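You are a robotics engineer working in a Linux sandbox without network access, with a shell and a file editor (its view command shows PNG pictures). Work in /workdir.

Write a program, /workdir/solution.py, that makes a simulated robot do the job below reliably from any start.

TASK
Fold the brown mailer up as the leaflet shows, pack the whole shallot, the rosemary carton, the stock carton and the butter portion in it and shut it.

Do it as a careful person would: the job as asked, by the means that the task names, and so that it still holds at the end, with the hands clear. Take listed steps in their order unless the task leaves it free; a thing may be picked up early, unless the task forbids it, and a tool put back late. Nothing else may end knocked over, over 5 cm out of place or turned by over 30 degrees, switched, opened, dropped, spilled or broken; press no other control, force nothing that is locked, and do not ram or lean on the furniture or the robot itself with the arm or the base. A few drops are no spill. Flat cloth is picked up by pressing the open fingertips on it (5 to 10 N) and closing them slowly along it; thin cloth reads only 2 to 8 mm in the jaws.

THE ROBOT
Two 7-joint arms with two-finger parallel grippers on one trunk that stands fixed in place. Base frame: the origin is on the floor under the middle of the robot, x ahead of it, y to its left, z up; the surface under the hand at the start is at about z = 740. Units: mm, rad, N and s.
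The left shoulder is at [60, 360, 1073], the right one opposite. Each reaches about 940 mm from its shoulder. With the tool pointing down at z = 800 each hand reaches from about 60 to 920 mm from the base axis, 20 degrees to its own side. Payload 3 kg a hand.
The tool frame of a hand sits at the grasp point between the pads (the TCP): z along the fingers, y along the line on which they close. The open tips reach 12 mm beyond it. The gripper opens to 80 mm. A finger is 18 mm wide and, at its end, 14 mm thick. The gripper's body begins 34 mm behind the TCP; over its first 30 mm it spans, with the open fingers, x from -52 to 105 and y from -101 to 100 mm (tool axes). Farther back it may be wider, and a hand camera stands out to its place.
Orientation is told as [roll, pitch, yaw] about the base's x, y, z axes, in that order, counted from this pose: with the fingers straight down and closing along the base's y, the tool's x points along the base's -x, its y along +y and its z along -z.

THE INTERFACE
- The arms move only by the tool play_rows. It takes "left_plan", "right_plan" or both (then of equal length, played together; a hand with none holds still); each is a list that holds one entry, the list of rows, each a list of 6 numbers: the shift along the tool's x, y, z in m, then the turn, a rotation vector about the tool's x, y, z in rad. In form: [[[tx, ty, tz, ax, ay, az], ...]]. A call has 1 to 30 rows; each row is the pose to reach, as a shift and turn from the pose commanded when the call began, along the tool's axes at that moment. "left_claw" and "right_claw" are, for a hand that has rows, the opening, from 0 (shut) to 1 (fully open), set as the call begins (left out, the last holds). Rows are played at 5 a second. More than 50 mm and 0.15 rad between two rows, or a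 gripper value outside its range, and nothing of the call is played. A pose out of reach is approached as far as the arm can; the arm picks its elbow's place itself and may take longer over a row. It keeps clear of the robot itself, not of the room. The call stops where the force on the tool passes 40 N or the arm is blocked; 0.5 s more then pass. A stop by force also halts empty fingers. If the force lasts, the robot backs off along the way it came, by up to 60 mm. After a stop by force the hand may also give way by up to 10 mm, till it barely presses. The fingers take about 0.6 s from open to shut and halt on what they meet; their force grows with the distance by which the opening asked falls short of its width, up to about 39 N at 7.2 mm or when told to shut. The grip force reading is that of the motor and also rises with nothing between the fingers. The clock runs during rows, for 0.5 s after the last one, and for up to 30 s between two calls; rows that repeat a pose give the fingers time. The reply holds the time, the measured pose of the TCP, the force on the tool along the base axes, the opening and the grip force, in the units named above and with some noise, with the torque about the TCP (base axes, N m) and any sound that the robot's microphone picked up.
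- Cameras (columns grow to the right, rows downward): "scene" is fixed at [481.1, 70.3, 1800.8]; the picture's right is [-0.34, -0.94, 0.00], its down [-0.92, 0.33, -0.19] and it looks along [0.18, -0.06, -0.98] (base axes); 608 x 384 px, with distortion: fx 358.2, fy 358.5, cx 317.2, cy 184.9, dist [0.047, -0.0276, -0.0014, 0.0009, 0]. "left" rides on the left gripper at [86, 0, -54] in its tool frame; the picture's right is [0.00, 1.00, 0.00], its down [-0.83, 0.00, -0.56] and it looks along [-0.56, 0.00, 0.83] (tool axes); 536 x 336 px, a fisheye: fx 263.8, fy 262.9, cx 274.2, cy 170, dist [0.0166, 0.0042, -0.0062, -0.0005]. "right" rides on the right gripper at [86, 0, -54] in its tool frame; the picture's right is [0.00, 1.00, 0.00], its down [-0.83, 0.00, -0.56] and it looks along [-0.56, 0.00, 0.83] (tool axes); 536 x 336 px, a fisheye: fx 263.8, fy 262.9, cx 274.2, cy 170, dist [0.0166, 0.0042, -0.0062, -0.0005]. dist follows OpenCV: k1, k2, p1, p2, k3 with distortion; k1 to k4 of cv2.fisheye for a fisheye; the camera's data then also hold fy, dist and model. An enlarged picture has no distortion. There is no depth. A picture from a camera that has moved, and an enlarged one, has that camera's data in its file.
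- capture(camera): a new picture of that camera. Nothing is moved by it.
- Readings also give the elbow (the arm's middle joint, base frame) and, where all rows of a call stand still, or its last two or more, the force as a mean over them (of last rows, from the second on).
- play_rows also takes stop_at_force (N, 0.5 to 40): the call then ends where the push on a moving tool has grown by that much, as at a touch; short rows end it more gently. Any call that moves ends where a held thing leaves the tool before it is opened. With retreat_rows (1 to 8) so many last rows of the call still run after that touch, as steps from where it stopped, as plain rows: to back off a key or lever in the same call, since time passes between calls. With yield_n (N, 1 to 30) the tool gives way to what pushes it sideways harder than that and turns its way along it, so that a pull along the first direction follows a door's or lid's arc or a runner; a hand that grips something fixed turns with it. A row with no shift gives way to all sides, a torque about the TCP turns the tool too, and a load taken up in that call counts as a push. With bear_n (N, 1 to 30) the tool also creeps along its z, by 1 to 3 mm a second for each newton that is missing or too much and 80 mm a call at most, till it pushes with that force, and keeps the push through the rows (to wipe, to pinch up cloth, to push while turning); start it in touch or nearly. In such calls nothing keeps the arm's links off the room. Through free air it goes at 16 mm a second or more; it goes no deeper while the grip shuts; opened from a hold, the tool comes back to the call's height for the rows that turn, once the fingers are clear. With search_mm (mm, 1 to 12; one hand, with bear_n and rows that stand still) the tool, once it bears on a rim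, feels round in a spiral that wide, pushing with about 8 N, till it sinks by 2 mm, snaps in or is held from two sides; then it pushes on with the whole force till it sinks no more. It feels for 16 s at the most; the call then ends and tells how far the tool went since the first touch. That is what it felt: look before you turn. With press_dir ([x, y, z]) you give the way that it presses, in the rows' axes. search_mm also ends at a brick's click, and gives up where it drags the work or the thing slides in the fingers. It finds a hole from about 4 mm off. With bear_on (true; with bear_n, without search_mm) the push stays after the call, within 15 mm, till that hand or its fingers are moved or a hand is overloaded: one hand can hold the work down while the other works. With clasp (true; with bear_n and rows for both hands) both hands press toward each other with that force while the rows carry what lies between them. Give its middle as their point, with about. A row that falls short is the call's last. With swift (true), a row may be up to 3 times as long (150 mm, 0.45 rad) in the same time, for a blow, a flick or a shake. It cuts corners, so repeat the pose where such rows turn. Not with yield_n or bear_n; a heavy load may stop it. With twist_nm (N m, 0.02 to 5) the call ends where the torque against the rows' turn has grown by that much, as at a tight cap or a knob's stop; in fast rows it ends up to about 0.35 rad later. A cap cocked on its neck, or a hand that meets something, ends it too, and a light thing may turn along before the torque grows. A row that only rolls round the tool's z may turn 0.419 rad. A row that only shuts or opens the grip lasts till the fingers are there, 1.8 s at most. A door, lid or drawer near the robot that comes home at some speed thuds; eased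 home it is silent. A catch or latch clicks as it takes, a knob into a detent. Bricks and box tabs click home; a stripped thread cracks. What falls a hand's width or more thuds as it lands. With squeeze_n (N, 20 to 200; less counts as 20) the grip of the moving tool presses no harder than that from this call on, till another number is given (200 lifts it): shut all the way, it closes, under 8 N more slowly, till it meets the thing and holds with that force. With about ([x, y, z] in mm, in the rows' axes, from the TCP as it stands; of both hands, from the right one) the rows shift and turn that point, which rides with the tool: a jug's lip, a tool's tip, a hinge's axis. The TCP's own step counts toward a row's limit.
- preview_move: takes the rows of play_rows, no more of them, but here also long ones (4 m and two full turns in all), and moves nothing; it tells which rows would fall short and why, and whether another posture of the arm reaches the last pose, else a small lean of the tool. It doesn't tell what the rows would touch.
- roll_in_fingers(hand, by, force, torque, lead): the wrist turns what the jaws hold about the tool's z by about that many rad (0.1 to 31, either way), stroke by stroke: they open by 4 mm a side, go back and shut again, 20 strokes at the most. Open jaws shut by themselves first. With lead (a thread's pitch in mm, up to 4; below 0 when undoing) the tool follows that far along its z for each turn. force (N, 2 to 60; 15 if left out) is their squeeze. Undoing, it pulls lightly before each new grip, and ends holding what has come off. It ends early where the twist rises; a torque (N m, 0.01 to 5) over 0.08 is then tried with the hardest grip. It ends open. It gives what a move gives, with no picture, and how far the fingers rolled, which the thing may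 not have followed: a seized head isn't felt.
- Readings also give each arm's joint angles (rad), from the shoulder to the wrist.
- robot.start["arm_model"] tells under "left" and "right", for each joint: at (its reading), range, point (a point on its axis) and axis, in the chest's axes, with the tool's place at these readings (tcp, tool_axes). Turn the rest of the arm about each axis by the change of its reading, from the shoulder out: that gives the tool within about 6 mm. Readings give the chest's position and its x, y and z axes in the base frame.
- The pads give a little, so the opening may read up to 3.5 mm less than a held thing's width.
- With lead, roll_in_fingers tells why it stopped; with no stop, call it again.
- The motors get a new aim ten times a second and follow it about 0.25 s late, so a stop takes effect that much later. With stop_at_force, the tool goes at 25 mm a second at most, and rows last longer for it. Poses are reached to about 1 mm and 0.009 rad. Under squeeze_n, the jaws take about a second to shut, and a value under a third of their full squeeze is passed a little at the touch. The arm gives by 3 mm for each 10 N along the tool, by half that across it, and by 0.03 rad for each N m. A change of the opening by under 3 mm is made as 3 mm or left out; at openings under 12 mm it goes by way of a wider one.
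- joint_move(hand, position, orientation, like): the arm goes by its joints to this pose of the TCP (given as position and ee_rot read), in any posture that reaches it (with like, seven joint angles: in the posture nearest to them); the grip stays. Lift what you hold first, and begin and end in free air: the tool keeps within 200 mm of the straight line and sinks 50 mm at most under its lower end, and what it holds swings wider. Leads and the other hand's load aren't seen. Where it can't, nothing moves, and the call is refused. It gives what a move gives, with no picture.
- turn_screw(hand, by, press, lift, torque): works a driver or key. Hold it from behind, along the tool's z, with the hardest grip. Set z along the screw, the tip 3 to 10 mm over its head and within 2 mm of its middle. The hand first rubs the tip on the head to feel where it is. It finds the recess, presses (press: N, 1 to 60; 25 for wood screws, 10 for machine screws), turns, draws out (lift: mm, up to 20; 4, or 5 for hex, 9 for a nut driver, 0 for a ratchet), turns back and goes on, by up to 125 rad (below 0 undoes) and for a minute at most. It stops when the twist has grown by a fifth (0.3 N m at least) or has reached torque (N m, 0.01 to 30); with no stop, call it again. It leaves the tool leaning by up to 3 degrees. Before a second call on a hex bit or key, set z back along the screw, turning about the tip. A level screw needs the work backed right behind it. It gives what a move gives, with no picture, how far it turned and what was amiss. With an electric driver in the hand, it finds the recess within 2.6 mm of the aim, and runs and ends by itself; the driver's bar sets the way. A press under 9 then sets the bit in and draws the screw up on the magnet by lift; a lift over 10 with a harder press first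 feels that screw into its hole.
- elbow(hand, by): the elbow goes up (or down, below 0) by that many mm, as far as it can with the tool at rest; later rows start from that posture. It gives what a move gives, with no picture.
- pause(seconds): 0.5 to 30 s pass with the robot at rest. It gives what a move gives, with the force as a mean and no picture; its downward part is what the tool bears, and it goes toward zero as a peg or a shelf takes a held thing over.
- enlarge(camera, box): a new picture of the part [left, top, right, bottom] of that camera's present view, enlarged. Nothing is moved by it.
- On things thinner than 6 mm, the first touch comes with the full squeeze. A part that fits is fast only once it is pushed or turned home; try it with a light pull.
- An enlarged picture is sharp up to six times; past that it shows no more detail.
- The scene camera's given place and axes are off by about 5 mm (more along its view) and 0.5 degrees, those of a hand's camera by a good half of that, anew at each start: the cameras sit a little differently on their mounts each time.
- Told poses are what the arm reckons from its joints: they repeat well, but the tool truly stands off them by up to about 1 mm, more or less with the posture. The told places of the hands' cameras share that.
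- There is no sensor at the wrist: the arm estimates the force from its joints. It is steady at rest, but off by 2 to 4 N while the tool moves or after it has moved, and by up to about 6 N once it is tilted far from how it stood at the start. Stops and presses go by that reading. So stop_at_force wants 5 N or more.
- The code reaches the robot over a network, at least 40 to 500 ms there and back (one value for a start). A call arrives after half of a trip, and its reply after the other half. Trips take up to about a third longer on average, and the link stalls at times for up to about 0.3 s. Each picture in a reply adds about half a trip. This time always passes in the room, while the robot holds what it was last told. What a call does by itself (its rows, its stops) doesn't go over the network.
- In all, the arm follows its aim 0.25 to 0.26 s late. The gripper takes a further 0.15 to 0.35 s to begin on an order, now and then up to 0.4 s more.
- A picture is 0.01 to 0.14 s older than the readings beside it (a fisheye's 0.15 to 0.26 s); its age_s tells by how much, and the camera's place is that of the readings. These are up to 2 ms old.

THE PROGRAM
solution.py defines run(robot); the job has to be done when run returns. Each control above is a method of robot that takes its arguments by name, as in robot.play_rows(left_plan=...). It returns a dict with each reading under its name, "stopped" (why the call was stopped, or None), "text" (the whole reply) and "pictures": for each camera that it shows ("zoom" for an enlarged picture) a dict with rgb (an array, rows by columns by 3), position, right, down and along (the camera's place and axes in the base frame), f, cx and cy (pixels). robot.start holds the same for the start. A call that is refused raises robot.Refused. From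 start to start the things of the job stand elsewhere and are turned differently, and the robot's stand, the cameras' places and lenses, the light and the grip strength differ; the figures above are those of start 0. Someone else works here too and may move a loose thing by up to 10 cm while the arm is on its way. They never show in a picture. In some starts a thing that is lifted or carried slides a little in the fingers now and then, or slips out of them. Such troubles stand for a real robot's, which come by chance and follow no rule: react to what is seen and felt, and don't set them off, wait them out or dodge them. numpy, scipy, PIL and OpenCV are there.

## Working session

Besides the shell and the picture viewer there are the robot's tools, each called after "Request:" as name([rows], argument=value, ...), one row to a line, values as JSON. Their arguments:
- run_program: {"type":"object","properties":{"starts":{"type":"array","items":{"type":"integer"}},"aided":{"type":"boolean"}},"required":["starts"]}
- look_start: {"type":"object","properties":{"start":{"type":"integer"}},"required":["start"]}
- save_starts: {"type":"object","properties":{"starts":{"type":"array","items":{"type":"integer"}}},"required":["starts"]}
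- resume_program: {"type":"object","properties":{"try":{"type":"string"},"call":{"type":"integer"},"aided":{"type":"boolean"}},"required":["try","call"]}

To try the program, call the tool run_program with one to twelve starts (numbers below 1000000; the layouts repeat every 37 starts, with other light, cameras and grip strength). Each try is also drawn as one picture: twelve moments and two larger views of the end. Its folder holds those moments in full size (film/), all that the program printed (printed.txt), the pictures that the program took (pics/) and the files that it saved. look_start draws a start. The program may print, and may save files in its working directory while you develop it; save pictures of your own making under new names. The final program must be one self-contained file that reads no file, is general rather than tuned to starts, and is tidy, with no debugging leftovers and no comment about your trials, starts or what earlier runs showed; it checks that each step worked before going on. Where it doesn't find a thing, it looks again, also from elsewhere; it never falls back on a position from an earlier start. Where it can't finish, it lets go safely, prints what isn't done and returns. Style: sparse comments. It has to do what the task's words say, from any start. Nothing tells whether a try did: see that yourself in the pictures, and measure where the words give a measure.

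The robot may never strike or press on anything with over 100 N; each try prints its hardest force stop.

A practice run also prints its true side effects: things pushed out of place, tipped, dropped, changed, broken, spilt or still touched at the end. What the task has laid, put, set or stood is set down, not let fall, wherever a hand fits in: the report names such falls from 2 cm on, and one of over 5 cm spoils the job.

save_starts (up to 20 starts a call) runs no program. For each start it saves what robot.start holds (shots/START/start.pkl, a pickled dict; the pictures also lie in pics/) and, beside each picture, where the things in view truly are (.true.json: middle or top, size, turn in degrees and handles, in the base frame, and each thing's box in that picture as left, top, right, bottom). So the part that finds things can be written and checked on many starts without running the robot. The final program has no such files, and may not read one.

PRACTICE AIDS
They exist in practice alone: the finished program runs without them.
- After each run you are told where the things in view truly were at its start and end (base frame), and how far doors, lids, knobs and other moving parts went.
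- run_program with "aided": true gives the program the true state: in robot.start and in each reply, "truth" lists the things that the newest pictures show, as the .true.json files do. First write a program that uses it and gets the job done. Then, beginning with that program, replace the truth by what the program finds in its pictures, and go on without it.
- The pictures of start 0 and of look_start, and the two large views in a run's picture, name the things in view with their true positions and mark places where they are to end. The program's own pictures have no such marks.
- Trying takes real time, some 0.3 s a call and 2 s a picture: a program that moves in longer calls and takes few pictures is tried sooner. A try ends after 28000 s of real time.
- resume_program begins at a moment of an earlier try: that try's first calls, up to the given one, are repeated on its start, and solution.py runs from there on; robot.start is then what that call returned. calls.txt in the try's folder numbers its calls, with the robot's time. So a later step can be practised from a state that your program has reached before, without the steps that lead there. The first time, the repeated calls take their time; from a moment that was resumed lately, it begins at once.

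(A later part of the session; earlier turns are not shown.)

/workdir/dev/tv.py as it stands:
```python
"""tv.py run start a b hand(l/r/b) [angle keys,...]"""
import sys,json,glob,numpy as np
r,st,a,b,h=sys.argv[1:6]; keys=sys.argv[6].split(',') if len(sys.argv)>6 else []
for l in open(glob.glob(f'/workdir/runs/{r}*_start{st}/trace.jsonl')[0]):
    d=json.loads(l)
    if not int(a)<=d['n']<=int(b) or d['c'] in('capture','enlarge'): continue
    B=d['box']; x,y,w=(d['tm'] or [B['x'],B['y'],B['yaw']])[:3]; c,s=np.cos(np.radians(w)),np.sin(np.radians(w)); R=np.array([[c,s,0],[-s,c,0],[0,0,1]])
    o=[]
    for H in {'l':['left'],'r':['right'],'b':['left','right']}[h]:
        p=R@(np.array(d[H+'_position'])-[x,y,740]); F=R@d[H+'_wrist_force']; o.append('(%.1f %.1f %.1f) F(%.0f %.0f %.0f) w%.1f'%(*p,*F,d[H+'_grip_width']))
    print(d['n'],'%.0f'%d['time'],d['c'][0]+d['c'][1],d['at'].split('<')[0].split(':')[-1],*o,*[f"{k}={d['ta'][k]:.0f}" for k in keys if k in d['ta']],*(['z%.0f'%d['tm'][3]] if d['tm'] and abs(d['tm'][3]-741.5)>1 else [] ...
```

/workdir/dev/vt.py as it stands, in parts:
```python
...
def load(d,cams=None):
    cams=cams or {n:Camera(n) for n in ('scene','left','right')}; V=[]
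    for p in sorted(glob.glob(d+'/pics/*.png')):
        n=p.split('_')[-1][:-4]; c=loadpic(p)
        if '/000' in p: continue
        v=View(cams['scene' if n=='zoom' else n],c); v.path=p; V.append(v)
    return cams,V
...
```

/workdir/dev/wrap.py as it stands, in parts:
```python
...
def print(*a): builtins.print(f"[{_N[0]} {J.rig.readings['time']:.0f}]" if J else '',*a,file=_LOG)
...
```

```bash
cd /workdir; cat runs/074_start14/log.txt | cut -c1-200 | tail -32; python3 dev/tv.py 074 14 322 400 b back,Lo,Lt,Li,Ro,Rt,Ri,Lbe,Rbe,Lfe,Rfe | cut -c1-190
```

```text
[271 550] == 4 fold in a back ear
[280 576]   obs check:1222<fold_ear:1549 sh0.89 n197 sp0.6 (485 -0 -91) err(0.1 -1.6 -0.2) front=92/90 back=71/71 Lfe=81/80 Lbe=72/83
[280 576]    ok cpu1 real1484 (485 -0 -91) err(0.1 -1.6 -0.2) front=92/90 back=71/71 Lfe=81/80 Lbe=72/83
[280 576] == 5 fold in a front ear
[293 595]   obs confirm:1217<pinch:1412 sh0.99 n289 sp0.4 (486 1 -91) err(-0.7 0.5 0.1) front=74/75 back=71/71 Lfe=82/80 Lbe=74/83
[300 603]   obs confirm:1217<hold:1522 sh1.00 n171 sp0.6 (488 1 -91) err(-0.0 0.6 -0.1) front=89/90 back=71/71 Lfe=82/80 Lbe=74/83
[309 629]   obs check:1222<fold_ear:1549 sh1.00 n170 sp0.6 (488 1 -91) err(-0.5 0.6 -0.0) front=89/90 back=71/71 Lfe=82/80 Lbe=75/83 Rfe=83/80
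[309 629]    ok cpu1 real1653 (488 1 -91) err(-0.5 0.6 -0.0) front=89/90 back=71/71 Lfe=82/80 Lbe=75/83 Rfe=83/80
[309 629] == 6 fold in a back ear
[322 662]   obs check:1222<fold_ear:1549 sh1.00 n186 sp0.5 (488 0 -91) err(-0.2 0.8 0.1) front=89/90 back=73/73 Lfe=81/80 Lbe=75/83 Rfe=83/80 Rbe=78/83
[322 662]    ok cpu1 real1793 (488 0 -91) err(-0.2 0.8 0.1) front=89/90 back=73/73 Lfe=81/80 Lbe=75/83 Rfe=83/80 Rbe=78/83
[322 662] == 7 roll and lock a side wall
[350 719]   ! move:1591<lock_side:1597<fold_side:1564 stops so far: 5, the hardest at 40 N / stopped in row 2 (right hand): the held thing left the tool; the commanded pose is now the measured one
[388 804]   obs check:1222<fold_side:1567 sh0.96 n165 sp0.6 (490 0 -91) err(-2.0 0.9 0.2) front=90/89 back=77/77 Lfe=81/79 Lbe=76/82 Rfe=90/87 Rbe=90 Ro=50/51 Rt=88 Ri=92/70
[388 804] Trouble: the crease ('outer', 1) stands at 50 degrees
[396 814]   obs 1793 sh0.99 n384 sp0.4 (490 -0 -92) err(0.6 -0.7 0.4) front=75 back=74 Lfe=82 Lbe=78 Rfe=90/80 Rbe=90 Ro=53/51 Rt=86/37 Ri=92/70
[401 818]   obs confirm:1217<pinch:1412 sh0.90 n251 sp0.5 (491 1 -93) err(-0.8 0.2 -0.2) front=74/75 back=74/74 Lfe=84/79 Lbe=79/82 Rfe=90/80 Rbe=90 Ro=52 Rt=86 Ri=92
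[408 826]   obs confirm:1217<hold:1522 sh1.00 n170 sp0.5 (494 0 -93) err(-1.2 0.6 0.1) front=89/89 back=73/73 Lfe=84/79 Lbe=80/82 Rfe=90/86 Rbe=90 Ro=50/50 Rt=86 Ri=92/70
[558 1187]   obs check:1222<fold_side:1567 sh0.99 n186 sp0.9 (497 -1 -93) err(0.5 1.0 -0.0) front=88/89 back=70/69 Lfe=84/79 Lbe=81/82 Rfe=90/90 Rbe=89/85 Ro=28 Rt=88 Ri=92/120
[558 1187] Trouble: the crease ('outer', 1) stands at 28 degrees
[566 1197]   obs 1793 sh1.00 n411 sp0.4 (497 -0 -94) err(0.5 -0.4 0.3) front=77 back=68 Lfe=83/79 Lbe=84 Rfe=90 Rbe=91 Ro=29/28 Rt=87/57 Ri=93/120
[571 1201]   obs confirm:1217<pinch:1412 sh1.00 n298 sp0.4 (498 1 -94) err(-0.8 0.6 -0.1) front=76/77 back=67/67 Lfe=84/79 Lbe=85/82 Rfe=94/91 Rbe=90 Ro=28 Rt=87 Ri=93
[578 1210]   obs confirm:1217<hold:1522 sh0.99 n184 sp0.9 (500 -1 -95) err(0.0 0.7 -0.1) front=88/89 back=66/66 Lfe=84/79 Lbe=86/82 Rfe=94/93 Rbe=90/87 Ro=29 Rt=86 Ri=93/119
[638 1338]   obs check:1222<fold_side:1567 sh0.99 n181 sp0.9 (503 -3 -95) err(0.4 0.9 -0.0) front=88/89 back=64/64 Lfe=84/79 Lbe=87/82 Rfe=90/91 Rbe=89/85 Ro=27 Rt=87 Ri=92/120
[638 1338] Trouble: the crease ('outer', 1) stands at 27 degrees
[646 1348]   obs 1793 sh0.99 n430 sp0.4 (503 -2 -96) err(0.4 -0.6 0.4) front=77 back=63 Lfe=84/79 Lbe=87 Rfe=90 Rbe=91/86 Ro=28/27 Rt=87/56 Ri=91/120
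[651 1352]   obs confirm:1217<pinch:1412 sh0.99 n296 sp0.4 (504 -1 -96) err(-0.5 0.4 -0.0) front=76/77 back=64/64 Lfe=85/79 Lbe=86/82 Rfe=95/92 Rbe=90 Ro=27 Rt=87 Ri=91
[658 1360]   obs confirm:1217<hold:1522 sh0.95 n185 sp0.8 (506 -2 -96) err(-0.6 0.7 0.2) front=88/89 back=63/63 Lfe=85/79 Lbe=87/82 Rfe=94/93 Rbe=90/87 Ro=28 Rt=86 Ri=92/119
[720 1492]   obs check:1222<fold_side:1567 sh0.95 n191 sp0.8 (509 -3 -97) err(-0.5 0.8 -0.0) front=88/89 back=63/62 Lfe=84/79 Lbe=87/82 Rfe=90/92 Rbe=89/86 Ro=26 Rt=87 Ri=91/119
[720 1492] Trouble: the crease ('outer', 1) stands at 26 degrees
[726 1502] Trouble: the crease ('outer', 1) stands at 26 degrees
[726 1502] NOT DONE roll and lock a side wall
323 665 jo 1554 (-45.1 -70.5 55.1) F(-1 -4 19) w2.8 (300.7 -4.5 136.6) F(0 1 1) w80.0 back=73 Lo=0 Lt=-0 Li=-0 Rt=-0 Ri=-0 Lbe=83 Lfe=80 Rfe=80  
324 666 pl 1554 (-45.1 -70.5 55.1) F(-1 -4 19) w2.8 (300.7 -4.9 136.6) F(1 1 1) w48.0 back=73 Lo=0 Lt=-0 Li=-0 Rt=-0 Ri=-0 Lbe=83 Lfe=80 Rfe=80  
325 668 pl 1579 (-45.3 -83.6 95.1) F(1 -2 1) w2.8 (301.3 -5.2 136.5) F(-0 1 1) w48.0 back=71 Lo=0 Lt=-0 Li=-0 Rt=-0 Ri=-0 Lbe=83 Lfe=80 Rfe=80 z763  
326 670 pl 1580 (-45.2 -83.5 95.2) F(1 -2 1) w2.8 (289.4 -3.7 21.3) F(-0 -2 0) w48.0 back=70 Lo=0 Lt=-0 Ro=0 Rt=-0 Ri=-0 Lbe=83 Lfe=80 Rfe=80 z763  
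327 671 pl 1581 (-44.9 -84.3 95.1) F(-3 -2 1) w2.8 (277.1 -3.7 20.9) F(3 1 -1) w47.7 Lo=0 Lt=-0 Ro=1 Rt=-0 Ri=-0 Lbe=83 Rbe=83 Lfe=80 Rfe=80 z763  
328 674 pl 1582 (-44.6 -79.6 55.5) F(-7 -5 5) w2.8 (268.5 -3.2 36.9) F(7 1 2) w47.1 back=70 Lo=0 Lt=-0 Ro=4 Rt=13 Ri=13 Lbe=83 Lfe=80 Rfe=80  
329 677 pl 1584 (-45.4 -69.6 55.0) F(-10 -6 18) w2.8 (267.9 -3.6 37.1) F(8 2 2) w47.1 back=70 Lo=0 Lt=-0 Ro=3 Rt=14 Ri=14 Lbe=83 Lfe=80 Rfe=80  
330 683 pl 1586 (-45.1 -70.4 55.0) F(-3 -4 16) w2.8 (134.4 -5.5 118.4) F(2 0 2) w48.0 Lo=0 Ro=64 Rt=55 Ri=13 Lbe=83 Rbe=83 Lfe=80 Rfe=88  
331 686 pl 1586 (-45.1 -70.4 55.0) F(-3 -4 16) w2.8 (99.7 -5.8 107.2) F(1 0 3) w48.0 Lo=0 Ro=84 Rt=55 Ri=14 Lbe=83 Rbe=93 Lfe=80 Rfe=89  
332 688 pl 1557 (-45.0 -70.4 55.0) F(-3 -4 17) w2.8 (88.2 -5.7 90.5) F(-0 -1 6) w48.0 Lo=0 Ro=90 Rt=38 Ri=44 Lbe=83 Rbe=102 Lfe=80 Rfe=90  
333 690 pl 1559 (-45.3 -70.3 55.0) F(-3 -4 17) w2.8 (87.6 -5.9 85.7) F(-2 1 7) w48.0 back=71 Lo=0 Ro=90 Rt=32 Ri=54 Rbe=103 Lfe=80 Rfe=90  
334 691 pl 1559 (-45.3 -70.3 55.0) F(-3 -4 16) w2.8 (87.6 -5.8 83.0) F(2 0 10) w48.0 back=72 Lo=0 Ro=90 Rt=29 Ri=61 Rbe=103 Lfe=79 Rfe=90  
335 692 pl 1559 (-45.3 -70.3 55.0) F(-2 -3 16) w2.8 (87.8 -5.7 81.6) F(1 -2 14) w48.0 back=72 Lo=0 Ro=90 Rt=28 Ri=64 Rbe=103 Lfe=79 Rfe=91  
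336 694 pl 1559 (-45.3 -70.5 55.0) F(-2 -4 16) w2.8 (87.6 -5.7 79.8) F(2 -4 19) w47.7 back=73 Lo=0 Ro=91 Rt=26 Ri=68 Rbe=103 Lfe=79 Rfe=102  
337 696 pa 1563 (-45.5 -70.4 55.0) F(-2 -3 16) w2.8 (87.3 -5.9 78.6) F(1 -3 16) w48.0 back=74 Lo=0 Ro=91 Rt=27 Ri=69 Rbe=104 Lfe=79 Rfe=102  
338 699 pa 1563 (-45.4 -70.4 55.0) F(-2 -4 16) w2.8 (87.4 -5.8 77.4) F(0 -2 13) w48.0 back=75 Lo=0 Ro=91 Rt=29 Ri=69 Rbe=104 Lfe=79 Rfe=101  
339 700 pl 1559 (-45.4 -70.4 55.0) F(-2 -3 16) w2.8 (87.4 -5.6 75.7) F(1 -3 18) w48.0 back=76 Lo=0 Ro=91 Rt=29 Ri=70 Rbe=104 Lfe=79 Rfe=101  
340 703 pa 1563 (-45.4 -70.3 55.0) F(-2 -3 16) w2.8 (87.7 -5.6 73.8) F(0 -2 13) w48.0 back=77 Lo=0 Ro=91 Rt=30 Ri=72 Rbe=103 Lfe=79 Rfe=101  
341 704 pl 1559 (-45.4 -70.3 55.0) F(-2 -3 16) w2.8 (88.3 -5.6 71.8) F(-0 -4 16) w48.0 back=78 Lo=0 Ro=91 Rt=29 Ri=76 Rbe=102 Lfe=79 Rfe=100  
342 707 pa 1563 (-45.5 -70.3 55.0) F(-2 -3 16) w2.8 (89.0 -6.1 69.3) F(0 -2 11) w48.0 back=79 Lo=0 Ro=90 Rt=31 Ri=79 Rbe=101 Lfe=79 Rfe=94  
343 708 pl 1559 (-45.5 -70.3 55.0) F(-2 -3 16) w2.8 (90.3 -6.1 66.2) F(0 -1 10) w48.0 back=80 Lo=0 Ro=90 Rt=30 Ri=84 Rbe=99 Lfe=79 Rfe=92  
344 710 pl 1559 (-45.5 -70.3 55.0) F(-2 -3 16) w2.8 (93.3 -6.6 58.7) F(-1 -0 1) w48.0 back=80 Lo=0 Ro=87 Rt=46 Ri=80 Rbe=89 Lfe=79 Rfe=89  
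345 711 pl 1559 (-45.5 -70.3 55.0) F(-2 -3 16) w2.8 (95.1 -6.7 55.6) F(-1 -1 2) w48.0 back=80 Lo=0 Ro=88 Rt=45 Ri=85 Rbe=89 Lfe=79 Rfe=90  
346 712 pl 1559 (-45.4 -70.3 55.0) F(-1 -4 17) w2.8 (97.0 -6.2 53.0) F(-2 -1 2) w48.0 back=80 Lo=0 Ro=88 Rt=46 Ri=88 Rbe=89 Lfe=79 Rfe=90  
347 714 pl 1591 (-44.9 -70.3 54.8) F(-2 -4 16) w2.8 (100.3 -5.7 47.3) F(-4 -1 5) w36.6 back=81 Lo=0 Ro=89 Rt=45 Ri=103 Rbe=89 Lfe=79 Rfe=90  
348 716 pl 1591 (-45.1 -70.5 54.9) F(3 -3 15) w2.8 (99.4 -5.1 44.5) F(-4 -1 5) w26.4 back=81 Lo=0 Ro=89 Rt=48 Ri=108 Lbe=83 Rbe=89 Lfe=79 Rfe=90  
349 717 pl 1591 (-45.2 -70.6 54.9) F(3 -3 15) w2.8 (101.0 -4.9 41.2) F(-1 -3 5) w19.2 back=82 Lo=0 Ro=90 Rt=52 Ri=112 Lbe=83 Rbe=90 Lfe=79 Rfe=90  
350 719 pl 1591 (-45.1 -71.1 54.8) F(2 -2 3) w2.8 (101.3 -4.5 38.1) F(-2 -0 1) w18.6 back=83 Lo=0 Ro=90 Rt=54 Ri=112 Lbe=83 Rbe=90 Lfe=79 Rfe=90  STOP
351 721 pl 1598 (-45.6 -70.8 54.9) F(-4 -4 2) w2.8 (105.2 -4.7 38.1) F(4 2 0) w9.0 back=83 Lo=0 Ro=90 Rt=59 Ri=121 Lbe=83 Rbe=90 Lfe=79 Rfe=90  
352 724 pl 1591 (-45.4 -70.8 54.9) F(-4 -2 2) w2.8 (105.4 -4.3 34.4) F(6 -4 24) w9.0 back=83 Lo=0 Ro=90 Rt=61 Ri=119 Lbe=83 Rbe=90 Lfe=79 Rfe=90  
353 726 pa 1616 (-45.4 -70.8 54.9) F(-4 -2 2) w2.8 (105.4 -4.2 34.3) F(6 -4 24) w9.0 back=83 Lo=0 Ro=90 Rt=61 Ri=118 Lbe=83 Rbe=90 Lfe=79 Rfe=90  
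354 729 pa 1616 (-45.4 -70.8 54.9) F(-4 -2 2) w2.8 (105.3 -4.1 34.3) F(6 -3 24) w9.0 back=84 Lo=0 Ro=90 Rt=62 Ri=118 Lbe=83 Rbe=90 Lfe=79 Rfe=90  
355 732 pa 1616 (-45.4 -70.7 55.0) F(-4 -2 2) w2.8 (105.3 -4.0 34.3) F(6 -3 24) w9.0 back=84 Lo=0 Ro=90 Rt=62 Ri=118 Lbe=83 Rbe=90 Lfe=79 Rfe=90  
356 734 pa 1616 (-45.5 -70.7 55.0) F(-4 -2 2) w2.8 (105.3 -3.9 34.2) F(6 -3 24) w9.0 back=84 Lo=0 Ro=90 Rt=62 Ri=118 Lbe=83 Rbe=90 Lfe=79 Rfe=90  
357 737 pa 1616 (-45.5 -70.7 55.0) F(-4 -2 2) w2.8 (105.2 -3.8 34.2) F(6 -3 23) w9.0 back=84 Lo=0 Ro=90 Rt=62 Ri=117 Lbe=83 Rbe=90 Lfe=79 Rfe=90  
358 739 pl 1591 (-45.8 -70.8 55.4) F(1 -4 3) w2.8 (102.4 -5.3 36.4) F(-1 0 -1) w15.5 back=83 Lo=0 Ro=90 Rt=61 Ri=111 Lbe=83 Rbe=90 Lfe=79 Rfe=90  
359 741 pl 1598 (-45.2 -70.4 55.1) F(-2 -4 2) w2.8 (105.3 -5.6 36.8) F(3 0 -2) w9.0 back=83 Lo=0 Ro=90 Rt=61 Ri=119 Lbe=83 Rbe=90 Lfe=79 Rfe=90  
360 744 pl 1591 (-45.0 -70.5 55.1) F(-3 -4 1) w2.8 (105.3 -4.9 34.4) F(8 -7 24) w9.0 back=84 Lo=0 Ro=90 Rt=62 Ri=118 Lbe=83 Rbe=90 Lfe=79 Rfe=90  
361 746 pa 1616 (-45.0 -70.5 55.1) F(-3 -3 1) w2.8 (105.2 -4.7 34.4) F(8 -7 23) w9.0 back=84 Lo=0 Ro=90 Rt=62 Ri=117 Lbe=83 Rbe=90 Lfe=79 Rfe=90  
362 749 pa 1616 (-44.9 -70.5 55.1) F(-3 -4 2) w2.8 (105.3 -4.6 34.3) F(7 -5 23) w9.0 back=84 Lo=0 Ro=90 Rt=63 Ri=117 Lbe=83 Rbe=90 Lfe=79 Rfe=90  
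363 751 pa 1616 (-44.9 -70.5 55.2) F(-3 -4 2) w2.8 (105.3 -4.5 34.3) F(7 -5 22) w9.0 back=84 Lo=0 Ro=90 Rt=63 Ri=116 Lbe=83 Rbe=90 Lfe=79 Rfe=90  
364 754 pa 1616 (-44.9 -70.5 55.2) F(-3 -4 1) w2.8 (105.2 -4.4 34.3) F(7 -4 22) w9.0 back=84 Lo=0 Ro=90 Rt=63 Ri=116 Lbe=83 Rbe=90 Lfe=79 Rfe=90  
365 756 pa 1616 (-45.0 -70.3 55.2) F(-3 -4 1) w2.8 (105.4 -4.5 34.2) F(7 -4 22) w9.0 back=84 Lo=0 Ro=90 Rt=64 Ri=116 Lbe=83 Rbe=90 Lfe=79 Rfe=90  
366 758 pl 1591 (-45.7 -70.6 55.4) F(1 -4 1) w2.8 (102.5 -5.3 36.1) F(1 1 -1) w15.5 back=83 Lo=0 Ro=90 Rt=61 Ri=111 Lbe=83 Rbe=90 Lfe=79 Rfe=90  
367 760 pl 1598 (-45.7 -70.3 55.0) F(-3 -3 4) w2.8 (105.2 -5.8 36.9) F(3 1 -2) w9.0 back=84 Lo=0 Ro=90 Rt=61 Ri=118 Lbe=82 Rbe=90 Lfe=79 Rfe=90  
368 763 pl 1591 (-45.1 -70.4 54.8) F(-3 -2 2) w2.8 (105.2 -4.8 34.4) F(10 -7 25) w9.0 back=84 Lo=0 Ro=90 Rt=62 Ri=117 Lbe=82 Rbe=90 Lfe=79 Rfe=90  
369 766 pa 1616 (-45.2 -70.4 54.9) F(-3 -2 3) w2.8 (105.1 -4.7 34.3) F(7 -5 24) w9.0 back=84 Lo=0 Ro=90 Rt=63 Ri=117 Lbe=82 Rbe=90 Lfe=79 Rfe=90  
370 768 pa 1616 (-45.2 -70.4 54.9) F(-3 -2 2) w2.8 (105.1 -4.6 34.3) F(6 -5 24) w9.0 back=84 Lo=0 Ro=90 Rt=63 Ri=116 Lbe=82 Rbe=90 Lfe=79 Rfe=90  
371 771 pa 1616 (-45.0 -70.4 54.9) F(-3 -2 3) w2.8 (105.2 -4.5 34.2) F(6 -4 23) w9.0 back=84 Lo=0 Ro=90 Rt=64 Ri=116 Lbe=82 Rbe=90 Lfe=79 Rfe=90  
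372 774 pa 1616 (-45.1 -70.4 54.9) F(-3 -2 3) w2.8 (105.2 -4.4 34.2) F(6 -4 23) w9.0 back=84 Lo=0 Ro=90 Rt=64 Ri=116 Lbe=82 Rbe=90 Lfe=79 Rfe=90  
373 776 pa 1616 (-45.1 -70.3 55.0) F(-3 -2 3) w2.8 (105.1 -4.3 34.2) F(6 -4 23) w9.0 back=84 Lo=0 Ro=90 Rt=64 Ri=116 Lbe=82 Rbe=90 Lfe=79 Rfe=90  
374 778 pl 1591 (-45.8 -70.5 55.3) F(1 -2 3) w2.8 (102.4 -5.3 36.4) F(1 0 -1) w15.5 back=83 Lo=0 Ro=90 Rt=62 Ri=110 Lbe=82 Rbe=90 Lfe=79 Rfe=90  
375 780 pl 1598 (-45.5 -70.6 55.0) F(-2 -4 5) w2.8 (105.3 -5.5 36.4) F(5 0 -2) w9.0 back=84 Lo=0 Ro=90 Rt=62 Ri=117 Lbe=82 Rbe=90 Lfe=79 Rfe=90  
376 783 pl 1591 (-45.2 -70.7 54.9) F(-2 -3 4) w2.8 (105.2 -4.7 34.3) F(8 -7 24) w9.0 back=84 Lo=0 Ro=90 Rt=64 Ri=116 Lbe=82 Rbe=90 Lfe=79 Rfe=90  
377 785 pa 1616 (-45.2 -70.7 55.0) F(-2 -3 4) w2.8 (105.1 -4.5 34.2) F(8 -7 24) w9.0 back=84 Lo=0 Ro=90 Rt=64 Ri=115 Lbe=82 Rbe=90 Lfe=79 Rfe=90  
378 788 pa 1616 (-45.1 -70.7 55.0) F(-2 -3 4) w2.8 (105.3 -4.4 34.2) F(7 -5 23) w9.0 back=84 Lo=0 Ro=90 Rt=65 Ri=115 Lbe=82 Rbe=90 Lfe=79 Rfe=90  
379 790 pa 1616 (-45.1 -70.6 55.0) F(-2 -4 4) w2.8 (105.2 -4.3 34.1) F(7 -5 23) w9.0 back=84 Lo=0 Ro=90 Rt=65 Ri=115 Lbe=82 Rbe=90 Lfe=79 Rfe=90  
380 793 pa 1616 (-45.1 -70.6 55.0) F(-2 -3 5) w2.8 (105.1 -4.2 34.1) F(7 -4 23) w9.0 back=84 Lo=0 Ro=90 Rt=65 Ri=114 Lbe=82 Rbe=90 Lfe=79 Rfe=90  
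381 796 pa 1616 (-45.2 -70.5 55.0) F(-2 -4 4) w2.8 (105.5 -4.4 34.2) F(6 -4 22) w9.0 back=84 Lo=0 Ro=90 Rt=66 Ri=114 Lbe=82 Rbe=90 Lfe=79 Rfe=90  
382 797 pl 1591 (-45.5 -70.7 55.4) F(-3 -6 5) w2.8 (105.3 -5.1 34.8) F(2 1 -2) w9.0 back=84 Lo=0 Ro=90 Rt=66 Ri=114 Lbe=82 Rbe=90 Lfe=79 Rfe=90  
383 798 pl 1622 (-45.3 -71.0 55.0) F(2 -3 2) w2.8 (101.9 -5.0 36.0) F(-0 -1 1) w28.2 back=83 Lo=0 Ro=89 Rt=56 Ri=106 Lbe=82 Rbe=90 Lfe=79 Rfe=90  
384 799 pl 1591 (-45.4 -70.7 55.0) F(1 -1 3) w2.8 (103.5 -6.1 132.2) F(1 1 -1) w28.2 Lo=0 Ro=52 Rt=37 Ri=70 Lbe=82 Rbe=83 Lfe=79 Rfe=87  
385 803 jo 1134 (-45.3 -70.7 55.1) F(0 -3 4) w2.8 (318.5 -10.8 280.0) F(-2 1 0) w28.2 back=77 Lo=0 Lt=-0 Li=-0 Ro=51 Ri=70 Lbe=82 Lfe=79 Rfe=87  
386 804 pl 1134 (-45.3 -70.7 55.1) F(0 -3 4) w2.8 (318.5 -10.7 279.9) F(-2 1 0) w79.7 back=77 Lo=0 Lt=-0 Li=-0 Ro=51 Ri=70 Lbe=82 Lfe=79 Rfe=87  
389 807 pl 1152 (-45.2 -71.2 55.1) F(0 -3 4) w22.9 (318.5 -10.7 279.9) F(-2 1 0) w79.7 back=76 Lo=0 Lt=-0 Li=-0 Ro=51 Ri=70 Lbe=82 Lfe=79 Rfe=80  
390 808 pl 1153 (-71.6 -75.1 118.6) F(0 -2 2) w22.9 (320.7 -6.3 279.8) F(-0 0 0) w79.7 back=74 Lo=0 Lt=-0 Li=-0 Lbe=82 Lfe=79 Rfe=80  
391 810 pl 1154 (-71.5 -75.9 316.5) F(-0 -1 1) w22.9 (320.6 -3.7 279.8) F(-0 0 -0) w79.7 Rt=37 Ri=70 Lbe=82 Lfe=79  
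392 811 pl 1154 (-72.0 -75.5 316.2) F(1 -2 1) w22.9 (320.5 -6.3 310.1) F(-1 0 -1) w79.7 Lo=0 Rt=37 Ri=70 Lbe=82 Lfe=79  
393 813 pl 1134 (-318.0 -33.9 285.4) F(-1 -3 2) w80.0 (320.3 -6.6 310.4) F(-1 1 -0) w79.7 Lo=0 Lt=-0 Li=-0 Rt=37 Ri=70 Lbe=82 Lfe=79  
394 814 pl 1134 (-318.0 -34.0 285.4) F(-0 -3 4) w80.0 (320.8 -6.5 280.0) F(0 -1 0) w79.7 Lt=-0 Li=-0 Ro=51 Rt=37 Ri=70 Rfe=80  
397 815 pl 1134 (-318.0 -33.9 285.4) F(-0 -3 4) w80.0 (320.8 -6.4 279.9) F(0 -1 0) w79.7 Lt=-0 Li=-0 Ro=51 Rt=37 Ri=70 Rfe=80  
398 818 pl 1410 (-76.6 -103.2 176.1) F(1 -3 2) w31.9 (321.2 -7.0 280.0) F(-1 0 1) w79.7 back=74 Lo=0 Lt=-0 Li=-0 Lbe=82 Lfe=79 Rfe=80  
399 818 pl 1411 (-76.8 -102.1 145.7) F(-0 -3 1) w31.9 (320.6 -6.8 279.9) F(-0 1 -1) w79.7 back=74 Lo=0 Lt=-0 Li=-0 Lbe=82 Lfe=79 Rfe=80  
```

```bash
cd /workdir; python3 - <<'E'
import json,glob
f=glob.glob('shots/5/*/*.true.json')+glob.glob('shots/5/*.true.json')
print(f)
d=json.load(open(f[0]))
for t in (d if isinstance(d,list) else d.get('things',d)):
    print(json.dumps(t)[:700])
E
```

```text
['shots/5/pics/000_scene.true.json', 'shots/5/pics/000_right.true.json', 'shots/5/pics/000_left.true.json']
{"name": "brown mailer", "centre": [613.0, 9.0, 742.0], "size": [216.0, 138.0, 3.0], "yaw": -172.0, "tilt": 0, "foot_top_z": [740.0, 743.0], "box": [301, 115, 412, 225]}
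{"name": "whole shallot", "centre": [640.0, 304.0, 755.0], "size": [54.0, 34.0, 31.0], "yaw": -166.0, "tilt": 0, "foot_top_z": [740.0, 771.0], "box": [285, 58, 293, 68]}
{"name": "brown mailer inside", "top": [614.0, 5.0, 743.0], "size": [172.0, 111.0], "yaw": -172.0}
{"name": "rosemary carton", "centre": [480.0, 249.0, 751.0], "size": [120.0, 45.0, 22.0], "yaw": -50.0, "tilt": 0, "foot_top_z": [740.0, 762.0], "box": [215, 110, 273, 138]}
{"name": "stock carton", "centre": [588.0, -419.0, 751.0], "size": [88.0, 34.0, 22.0], "yaw": 68.0, "tilt": 0, "foot_top_z": [740.0, 762.0]}
{"name": "butter portion", "centre": [448.0, -336.0, 751.0], "size": [75.0, 38.0, 22.0], "yaw": 58.0, "tilt": 0, "foot_top_z": [740.0, 762.0]}
{"name": "brown mailer right lid wing", "centre": [523.0, -208.0, 742.0], "handles": [[503.0, -226.0, 742.0]], "moves": "turns", "axis": [-0.14, 0.99, 0.0], "pivot": [545.0, -201.0, 742.0], "now": 0.0, "shut_open": [90.0, 0.0], "box": [368, 242, 383, 253]}
{"name": "brown mailer front wall", "centre": [599.0, 108.0, 742.0], "moves": "turns", "axis": [0.99, 0.14, 0.0], "pivot": [603.0, 77.0, 742.0], "now": -0.0, "shut_open": [90.0, 0.0], "box": [282, 98, 365, 182]}
{"name": "brown mailer lid", "centre": [642.0, -189.0, 742.0], "moves": "turns", "axis": [-0.99, -0.14, 0.0], "pivot": [632.0, -122.0, 742.0], "now": -0.0, "shut_open": [90.0, 0.0], "box": [371, 177, 476, 281]}
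{"name": "brown mailer tuck flap", "centre": [655.0, -283.0, 742.0], "handles": [[658.0, -303.0, 742.0]], "moves": "turns", "axis": [-0.99, -0.14, 0.0], "pivot": [651.0, -255.0, 741.0], "now": 0.0, "shut_open": [90.0, 0.0], "box": [420, 220, 489, 281]}
{"name": "brown mailer left front ear", "centre": [734.0, 126.0, 742.0], "handles": [[760.0, 126.0, 742.0]], "moves": "turns", "axis": [0.14, -0.99, 0.0], "pivot": [703.0, 124.0, 742.0], "now": -0.0, "shut_open": [90.0, 0.0], "box": [346, 83, 382, 115]}
{"name": "brown mailer right back ear", "centre": [493.0, -109.0, 742.0], "handles": [[467.0, -108.0, 742.0]], "moves": "turns", "axis": [-0.14, 0.99, 0.0], "pivot": [524.0, -106.0, 742.0], "now": -0.0, "shut_open": [90.0, 0.0], "box": [330, 224, 367, 259]}
{"name": "brown mailer right front ear", "centre": [465.0, 88.0, 742.0], "handles": [[439.0, 80.0, 742.0]], "moves": "turns", "axis": [-0.14, 0.99, 0.0], "pivot": [495.0, 94.0, 742.0], "now": -0.0, "shut_open": [90.0, 0.0], "box": [268, 163, 301, 200]}
{"name": "brown mailer back wall", "centre": [628.0, -91.0, 742.0], "moves": "turns", "axis": [-0.99, -0.14, 0.0], "pivot": [623.0, -59.0, 742.0], "now": 0.0, "shut_open": [90.0, 0.0], "box": [347, 156, 432, 243]}
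{"name": "brown mailer left outer wall", "centre": [752.0, 29.0, 742.0], "moves": "turns", "axis": [0.14, -0.99, 0.0], "pivot": [720.0, 24.0, 742.0], "now": 0.0, "shut_open": [90.0, 0.0], "box": [366, 94, 430, 155]}
{"name": "brown mailer right outer wall", "centre": [475.0, -11.0, 742.0], "moves": "turns", "axis": [-0.14, 0.99, 0.0], "pivot": [506.0, -7.0, 742.0], "now": 0.0, "shut_open": [90.0, 0.0], "box": [281, 182, 346, 246]}
```

```bash
cd /workdir; grep -n "== \|click" runs/074_start31/log.txt | cut -c1-150 | head -30; python3 - <<'E'
import json
for st in (14,31):
  for l in open(f'/workdir/runs/074_start{st}/trace.jsonl'):
    d=json.loads(l)
    if 'raise_back' in d['at'] and d['c']!='capture' and d['ta'].get('back',0)>1 and d['at'].startswith(('swing','raise_back')):
        h='left' if d['left_grip_width']<8 else 'right'
        print(st,d['n'],'%.0f'%d['time'],d['at'][:30],{k:round(v) for k,v in d['ta'].items() if k in('back','front','lid','flap')},d[h+'_position'],d[h+'_wrist_force'],d[h+'_grip_width'])
E
grep -l "" runs/0[1-3]*/printed.txt | wc -l; grep -oh " B=[0-9]*\| B [0-9]*" runs/0[0-5]*/printed.txt | tr -dc '0-9\n' | sort -n | uniq | tail -8
```

```text
1:[0 0] == 0 find the mailer and the groceries
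4:[11 12] == 1 raise the front wall
17:[134 309] == 2 raise the back wall
24:[193 458] == 3 fold in a front ear
31:[235 539] == 4 fold in a back ear
34:[244 566] == 5 fold in a front ear
39:[273 623] == 6 fold in a back ear
42:[286 658] == 7 roll and lock a side wall
43:[332 764]   ! move:1591<lock_side:1613<fold_side:1564 heard: click, click
46:[341 779] == 8 roll and lock a side wall
49:[390 868]   ! move:1591<lock_side:1613<fold_side:1564 heard: click, click / stops so far: 1, the hardest at 40 N / stopped in row 8 (left hand): th
14 217 422 swing:1462<raise_back:1473 {'front': 16, 'back': 86, 'lid': 0, 'flap': 0} [456.9, 51.3, 931.7] [-5.2, 4.2, 17.1] 2.8
14 218 423 raise_back:1475 {'front': 16, 'back': 86, 'flap': 0} [457.0, 51.1, 931.7] [-4.4, 3.7, 15.8] 2.8
14 220 431 swing:1462<raise_back:1478 {'front': 16, 'back': 137, 'lid': 2, 'flap': 0} [456.9, -93.5, 858.2] [1.3, -3.1, 6.2] 2.8
14 221 443 raise_back:1479 {'front': 16, 'back': 137, 'lid': 2, 'flap': 0} [456.8, -93.6, 858.0] [0.8, -3.1, 6.1] 2.8
14 222 450 swing:1462<raise_back:1480 {'front': 31, 'back': 64} [456.9, 121.3, 914.1] [-0.2, -0.8, 1.3] 2.8
14 223 455 swing:1462<raise_back:1480 {'front': 69, 'back': 63} [457.3, 208.4, 792.0] [-2.1, -0.7, 3.7] 2.8
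14 224 459 swing:1462<raise_back:1481 {'front': 126, 'back': 57, 'lid': 0} [457.5, 158.5, 785.1] [0.6, -1.7, 2.5] 2.8
14 225 472 raise_back:1482 {'front': 126, 'back': 58, 'lid': 0} [457.3, 158.4, 785.1] [-0.7, -2.5, 4.2] 2.8
14 226 476 swing:1462<raise_back:1483 {'front': 75, 'back': 62} [456.4, 204.1, 793.2] [-1.8, 0.1, 2.8] 2.8
31 176 393 swing:1462<raise_back:1473 {'front': 17, 'back': 85, 'lid': 0, 'flap': 0} [452.6, 50.7, 931.4] [-0.9, 4.5, 13.1] 3.0
31 177 395 raise_back:1475 {'front': 16, 'back': 86, 'flap': 0} [452.4, 49.7, 931.5] [-2.9, 3.4, 15.4] 3.0
31 182 407 swing:1462<raise_back:1478 {'front': 16, 'back': 137, 'lid': 2, 'flap': 0} [451.7, -94.1, 857.2] [0.6, -1.9, 7.3] 2.9
31 183 420 raise_back:1479 {'front': 16, 'back': 137, 'lid': 2, 'flap': 0} [451.6, -93.9, 856.9] [0.1, -2.4, 7.9] 2.9
31 184 427 swing:1462<raise_back:1480 {'front': 31, 'back': 64} [452.6, 120.5, 913.7] [0.9, 0.4, 1.3] 2.9
31 185 432 swing:1462<raise_back:1480 {'front': 69, 'back': 63} [453.6, 207.7, 791.7] [0.8, 0.5, 0.9] 2.9
31 186 436 swing:1462<raise_back:1481 {'front': 126, 'back': 57, 'lid': 0} [453.2, 157.9, 784.7] [-0.1, 1.7, 2.5] 2.9
31 187 449 raise_back:1482 {'front': 126, 'back': 57, 'lid': 0} [453.1, 157.8, 784.5] [0.3, 1.0, 2.6] 2.9
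31 188 454 swing:1462<raise_back:1483 {'front': 75, 'back': 63, 'lid': 0} [453.7, 203.7, 793.2] [0.7, -0.8, 1.0] 2.9
1

0
```

```bash
cd /workdir; ls runs/020_start5 runs/030_start5; grep -ohE "\bB[=: ]?[0-9]{3}" runs/0[0-6]*/log.txt 2>/dev/null | sort | uniq -c | tail; for r in 020 025; do tail -5 runs/${r}_start5/log.txt | cut -c1-220; done; python3 dev/tv.py 074 31 362 391 b back,Lo,Lt,Li,Lbe,Lfe | cut -c1-170
```

```text
runs/020_start5:
calls.txt
film
film.png
log.txt
pics
printed.txt
solution.py

runs/030_start5:
calls.txt
film
film.png
log.txt
pics
printed.txt
solution.py
      2 B=107
      2 B=108
      3 B=114
      1 B=122
      2 B=123
      2 B=124
      3 B=136
      1 B=137
      1 B=140
      1 B=145
xlow h0 p3,s3:f-3,a6.1>0.2,F-4,-2 rest0.2 p3,s1.5:f1,a0.4>0.4,F1,-1 rest0.4 p5,s3:f-3,a1.2>1.2,F1,-1 rest1.2
xfollow h0 p3,s3:f-1,a0.7>0.7,F1,-1 rest0.7 p3,s1.5:f-1,a0.3>0.3,F-0,-1 rest0.3 p5,s3:f-0,a0.1>0.1,F0,-0 rest0.1
pad h-0 p3,s3:f-5,a0.2>0.2,F-4,-2 rest0.2 p3,s1.5:f-8,a0.0>0.0,F-8,-5 rest0.0 p5,s3:f-11,a0.0>0.0,F-11,-9 rest0.0
SHORT left 11 0.12 stops so far: 3, the hardest at 40 N
padfollow h-0 p3,s3:f-5,a0.1>0.1,F-19,8 rest0.1 p3,s1.5:f-11,a0.1>0.1,F-26,11 rest0.1 p5,s3:f-20,a0.1>0.1,F-30,10 rest0.1
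GAP 0
SHORT left 15 0.08 
29 165 l(-33.8 -37.1 41.7) F(6 -20 24) r(-31.1 61.9 18.6) F(-4 6 15) F=144 LFe=-22 RFe=-22  d(-3.1 4.4 -1.0) z 741.0 
GAP 0
ABORT 30 stops so far: 1, the hardest at 48 N / stopped in row 2 (left hand): the force on the tool passed its limit at 48 N (the readings are from after the stop) (hand on the other arm); the commanded pose i
362 811 pl 1579 (-300.4 -1.6 136.9) F(-0 1 -0) w47.5 (46.1 -67.8 77.9) F(-2 3 -0) w2.9 back=88 Li=-0 Lfe=81 z763  
363 812 pl 1580 (-288.5 -3.7 20.8) F(-1 1 0) w47.5 (46.4 -67.7 78.0) F(-2 2 0) w2.9 back=88 Lo=0 Lt=-0 Li=-0 z763  
364 814 pl 1581 (-276.7 -3.7 20.5) F(-4 1 -0) w46.9 (45.8 -67.7 78.3) F(1 1 -0) w2.9 back=88 Lo=0 Lt=-0 Li=-0 z763  
365 817 pl 1582 (-267.3 -3.7 37.2) F(-7 1 0) w46.5 (46.4 -68.1 55.9) F(4 -1 2) w2.9 back=88 Lo=4 Lt=13 Li=13  
366 818 pl 1584 (-267.3 -3.7 37.4) F(-7 1 0) w46.5 (46.6 -67.9 55.1) F(11 -2 17) w2.9 back=88 Lo=4 Lt=13 Li=13  
367 825 pl 1586 (-134.8 -4.1 118.7) F(-2 2 0) w47.4 (46.2 -68.9 55.1) F(4 -1 19) w2.9 Lo=66 Lt=52 Li=12 Lfe=88  
368 827 pl 1586 (-99.9 -5.0 106.3) F(-1 2 0) w47.5 (46.4 -68.8 55.1) F(4 -1 19) w2.9 Lo=85 Lt=56 Li=12 Lbe=89 Lfe=89  
369 830 pl 1557 (-90.5 -4.8 87.8) F(-0 1 2) w47.5 (46.2 -68.9 55.1) F(4 -0 19) w2.9 Lo=87 Lt=72 Li=12 Lbe=89 Lfe=90  
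370 832 pl 1559 (-89.7 -4.9 82.6) F(0 1 2) w47.5 (46.1 -68.9 55.1) F(3 -0 19) w2.9 Lo=88 Lt=77 Li=12 Lbe=89 Lfe=90  
371 833 pl 1559 (-89.5 -5.1 79.2) F(-0 0 1) w47.5 (46.1 -68.9 55.1) F(3 -1 19) w2.9 Lo=88 Lt=81 Li=12 Lbe=89 Lfe=90  
372 835 pl 1559 (-88.9 -5.0 75.3) F(1 1 1) w47.5 (46.2 -68.9 55.1) F(3 -1 19) w2.9 Lo=88 Lt=86 Li=12 Lbe=89 Lfe=90  
373 836 pl 1559 (-89.3 -4.8 72.6) F(0 -1 2) w47.5 (46.2 -68.8 55.0) F(3 -0 18) w2.9 Lo=88 Lt=89 Li=12 Lbe=89 Lfe=90  
374 838 pl 1559 (-90.4 -4.8 68.2) F(-0 1 1) w47.5 (46.4 -68.9 55.0) F(3 -0 19) w2.9 Lo=87 Lt=95 Li=12 Lbe=89 Lfe=90  
375 839 pl 1559 (-90.4 -4.7 65.3) F(0 -2 2) w47.5 (46.3 -68.9 55.0) F(3 -0 18) w2.9 Lo=87 Lt=95 Li=16 Lbe=89 Lfe=90  
376 841 pl 1559 (-91.2 -4.8 62.2) F(2 1 3) w48.0 (46.5 -68.9 55.0) F(3 -0 18) w2.9 Lo=88 Lt=97 Li=18 Lbe=89 Lfe=90  
377 842 pl 1559 (-92.6 -4.9 59.0) F(4 0 2) w48.0 (46.7 -68.8 54.9) F(2 0 18) w2.9 Lo=88 Lt=98 Li=21 Lbe=90 Lfe=90  
378 844 pl 1559 (-94.4 -5.2 55.9) F(2 -0 3) w47.9 (46.6 -68.8 54.9) F(1 0 17) w2.9 Lo=88 Lt=98 Li=26 Lbe=90 Lfe=90  
379 845 pl 1559 (-96.6 -5.1 52.6) F(2 -0 2) w47.9 (46.6 -68.7 54.9) F(1 0 18) w2.9 Lo=88 Lt=98 Li=32 Lbe=90 Lfe=90  
380 848 pl 1591 (-100.7 -4.6 45.7) F(1 1 2) w36.1 (46.4 -68.7 54.9) F(1 -0 18) w2.9 Lo=89 Lt=98 Li=51 Lbe=90 Lfe=90  
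381 849 pl 1591 (-102.3 -4.7 43.0) F(2 2 2) w26.6 (46.3 -68.8 54.9) F(1 0 18) w2.9 Lo=89 Lt=98 Li=62 Lbe=90 Lfe=90  
382 850 pl 1591 (-99.7 -4.2 42.2) F(5 1 8) w20.8 (46.3 -68.8 54.8) F(-1 1 17) w2.9 Lo=89 Lt=98 Li=63 Lbe=90 Lfe=90  
383 852 pl 1591 (-98.8 -3.7 39.9) F(-2 -0 0) w24.4 (46.2 -68.5 54.9) F(-1 1 17) w2.9 Lo=89 Lt=96 Li=65 Lbe=90 Lfe=90  
384 854 pl 1604 (-100.0 -3.8 40.6) F(-7 1 4) w19.6 (46.0 -68.5 54.8) F(-0 1 17) w2.9 Lo=90 Lt=80 Li=86 Lbe=90 Lfe=90  
385 859 pl 1591 (-105.5 -4.4 41.5) F(-0 5 2) w11.4 (46.2 -68.6 54.8) F(2 -1 15) w2.9 Lo=90 Lt=61 Li=119 Lbe=90 Lfe=90  
386 860 pl 1591 (-104.9 -4.3 40.7) F(-4 2 4) w9.2 (46.2 -68.6 54.8) F(1 -0 16) w2.9 Lo=90 Lt=77 Li=104 Lbe=90 Lfe=90  
387 862 pl 1608 (-105.1 -4.4 40.8) F(-1 0 -1) w14.2 (46.1 -68.6 54.8) F(1 -0 16) w2.9 Lo=90 Lt=77 Li=102 Lbe=90 Lfe=90  
388 864 pl 1591 (-104.4 -5.0 37.0) F(-2 1 -1) w14.2 (46.1 -68.6 54.8) F(1 -0 15) w2.9 Lo=90 Lt=77 Li=102 Lbe=90 Lfe=90  
389 865 pl 1610 (-105.1 -5.3 37.1) F(-4 -1 2) w9.3 (46.1 -68.5 54.8) F(1 0 15) w2.9 Lo=90 Lt=78 Li=102 Lbe=90 Lfe=90  
390 868 pl 1591 (-104.8 -5.1 35.7) F(-2 1 1) w9.4 (46.1 -68.4 54.8) F(-1 1 0) w2.9 Lo=90 Lt=81 Li=100 Lbe=90 Lfe=90 click STOP
391 869 pl 1152 (-104.8 -5.0 35.6) F(-1 1 -0) w29.4 (45.9 -68.4 54.7) F(-1 1 -1) w2.9 Lo=90 Lt=80 Li=99 Lbe=90 Lfe=90  
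```

```bash
cd /workdir; cat dev/ed.py; grep -n "^\[.*== " runs/074_start14/log.txt | head -9; cat dev/mall.sh; cat dev/msum.py | head -40
```

```text
def sub(f,a,b,n=1):
    f={'a':'a_geom','b':'b_vision','c':'c_arms','d':'d_poses','e':'e_plan','f':'f_job'}[f]; f=f'/workdir/src/{f}.py'
    s=open(f).read(); assert s.count(a)>=1,(f,a); assert n==0 or s.count(a)==n,(f,a,s.count(a)); open(f,'w').write(s.replace(a,b))
def between(f,a,b,new):
    f={'a':'a_geom','b':'b_vision','c':'c_arms','d':'d_poses','e':'e_plan','f':'f_job'}[f]; f=f'/workdir/src/{f}.py'
    s=open(f).read(); assert s.count(a)==1,(f,a,s.count(a)); i=s.index(a); j=s.index(b,i+1) if b else len(s); open(f,'w').write(s[:i]+new+s[j:])
1:[0 0] == 0 find the mailer and the groceries
4:[11 10] == 1 raise the front wall
27:[175 336] == 2 raise the back wall
34:[231 480] == 3 fold in a front ear
41:[271 550] == 4 fold in a back ear
44:[280 576] == 5 fold in a front ear
49:[309 629] == 6 fold in a back ear
52:[322 662] == 7 roll and lock a side wall
cd /workdir; python3 dev/mock.py ${1:-[0,1,2,3,4,5,6,7,8,9]} 99 > /tmp/m1.txt 2>&1 & python3 /workdir/dev/mock.py ${2:-[10,11,12,13,14,15,20,31,32,33]} 99 > /tmp/m2.txt 2>&1; wait; cat /tmp/m1.txt /tmp/m2.txt > /tmp/m.txt; python3 dev/msum.py | awk '{print}' | grep -v -E "^hand @(fold_side|raise_front)"; grep -E "^start|shove" /tmp/m.txt | tr '\n' ' '
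import re,sys,collections
D=collections.defaultdict(list); st=None
for l in open('/tmp/m.txt'):
    if l.startswith('start'): st=int(l.split()[1])
    elif '{' in l:
        for k,(v,w) in eval(l[l.index('{'):]).items(): D[k,w[1:] if k in('slack','clash') else w].append(f'{st}:{v}')
    elif 'FAILED' in l or 'Error' in l or 'Trouble' in l: print(st,l.strip())
for k in sorted(D): print(*k,' '.join(D[k][:9]),len(D[k]) if len(D[k])>9 else '')
```

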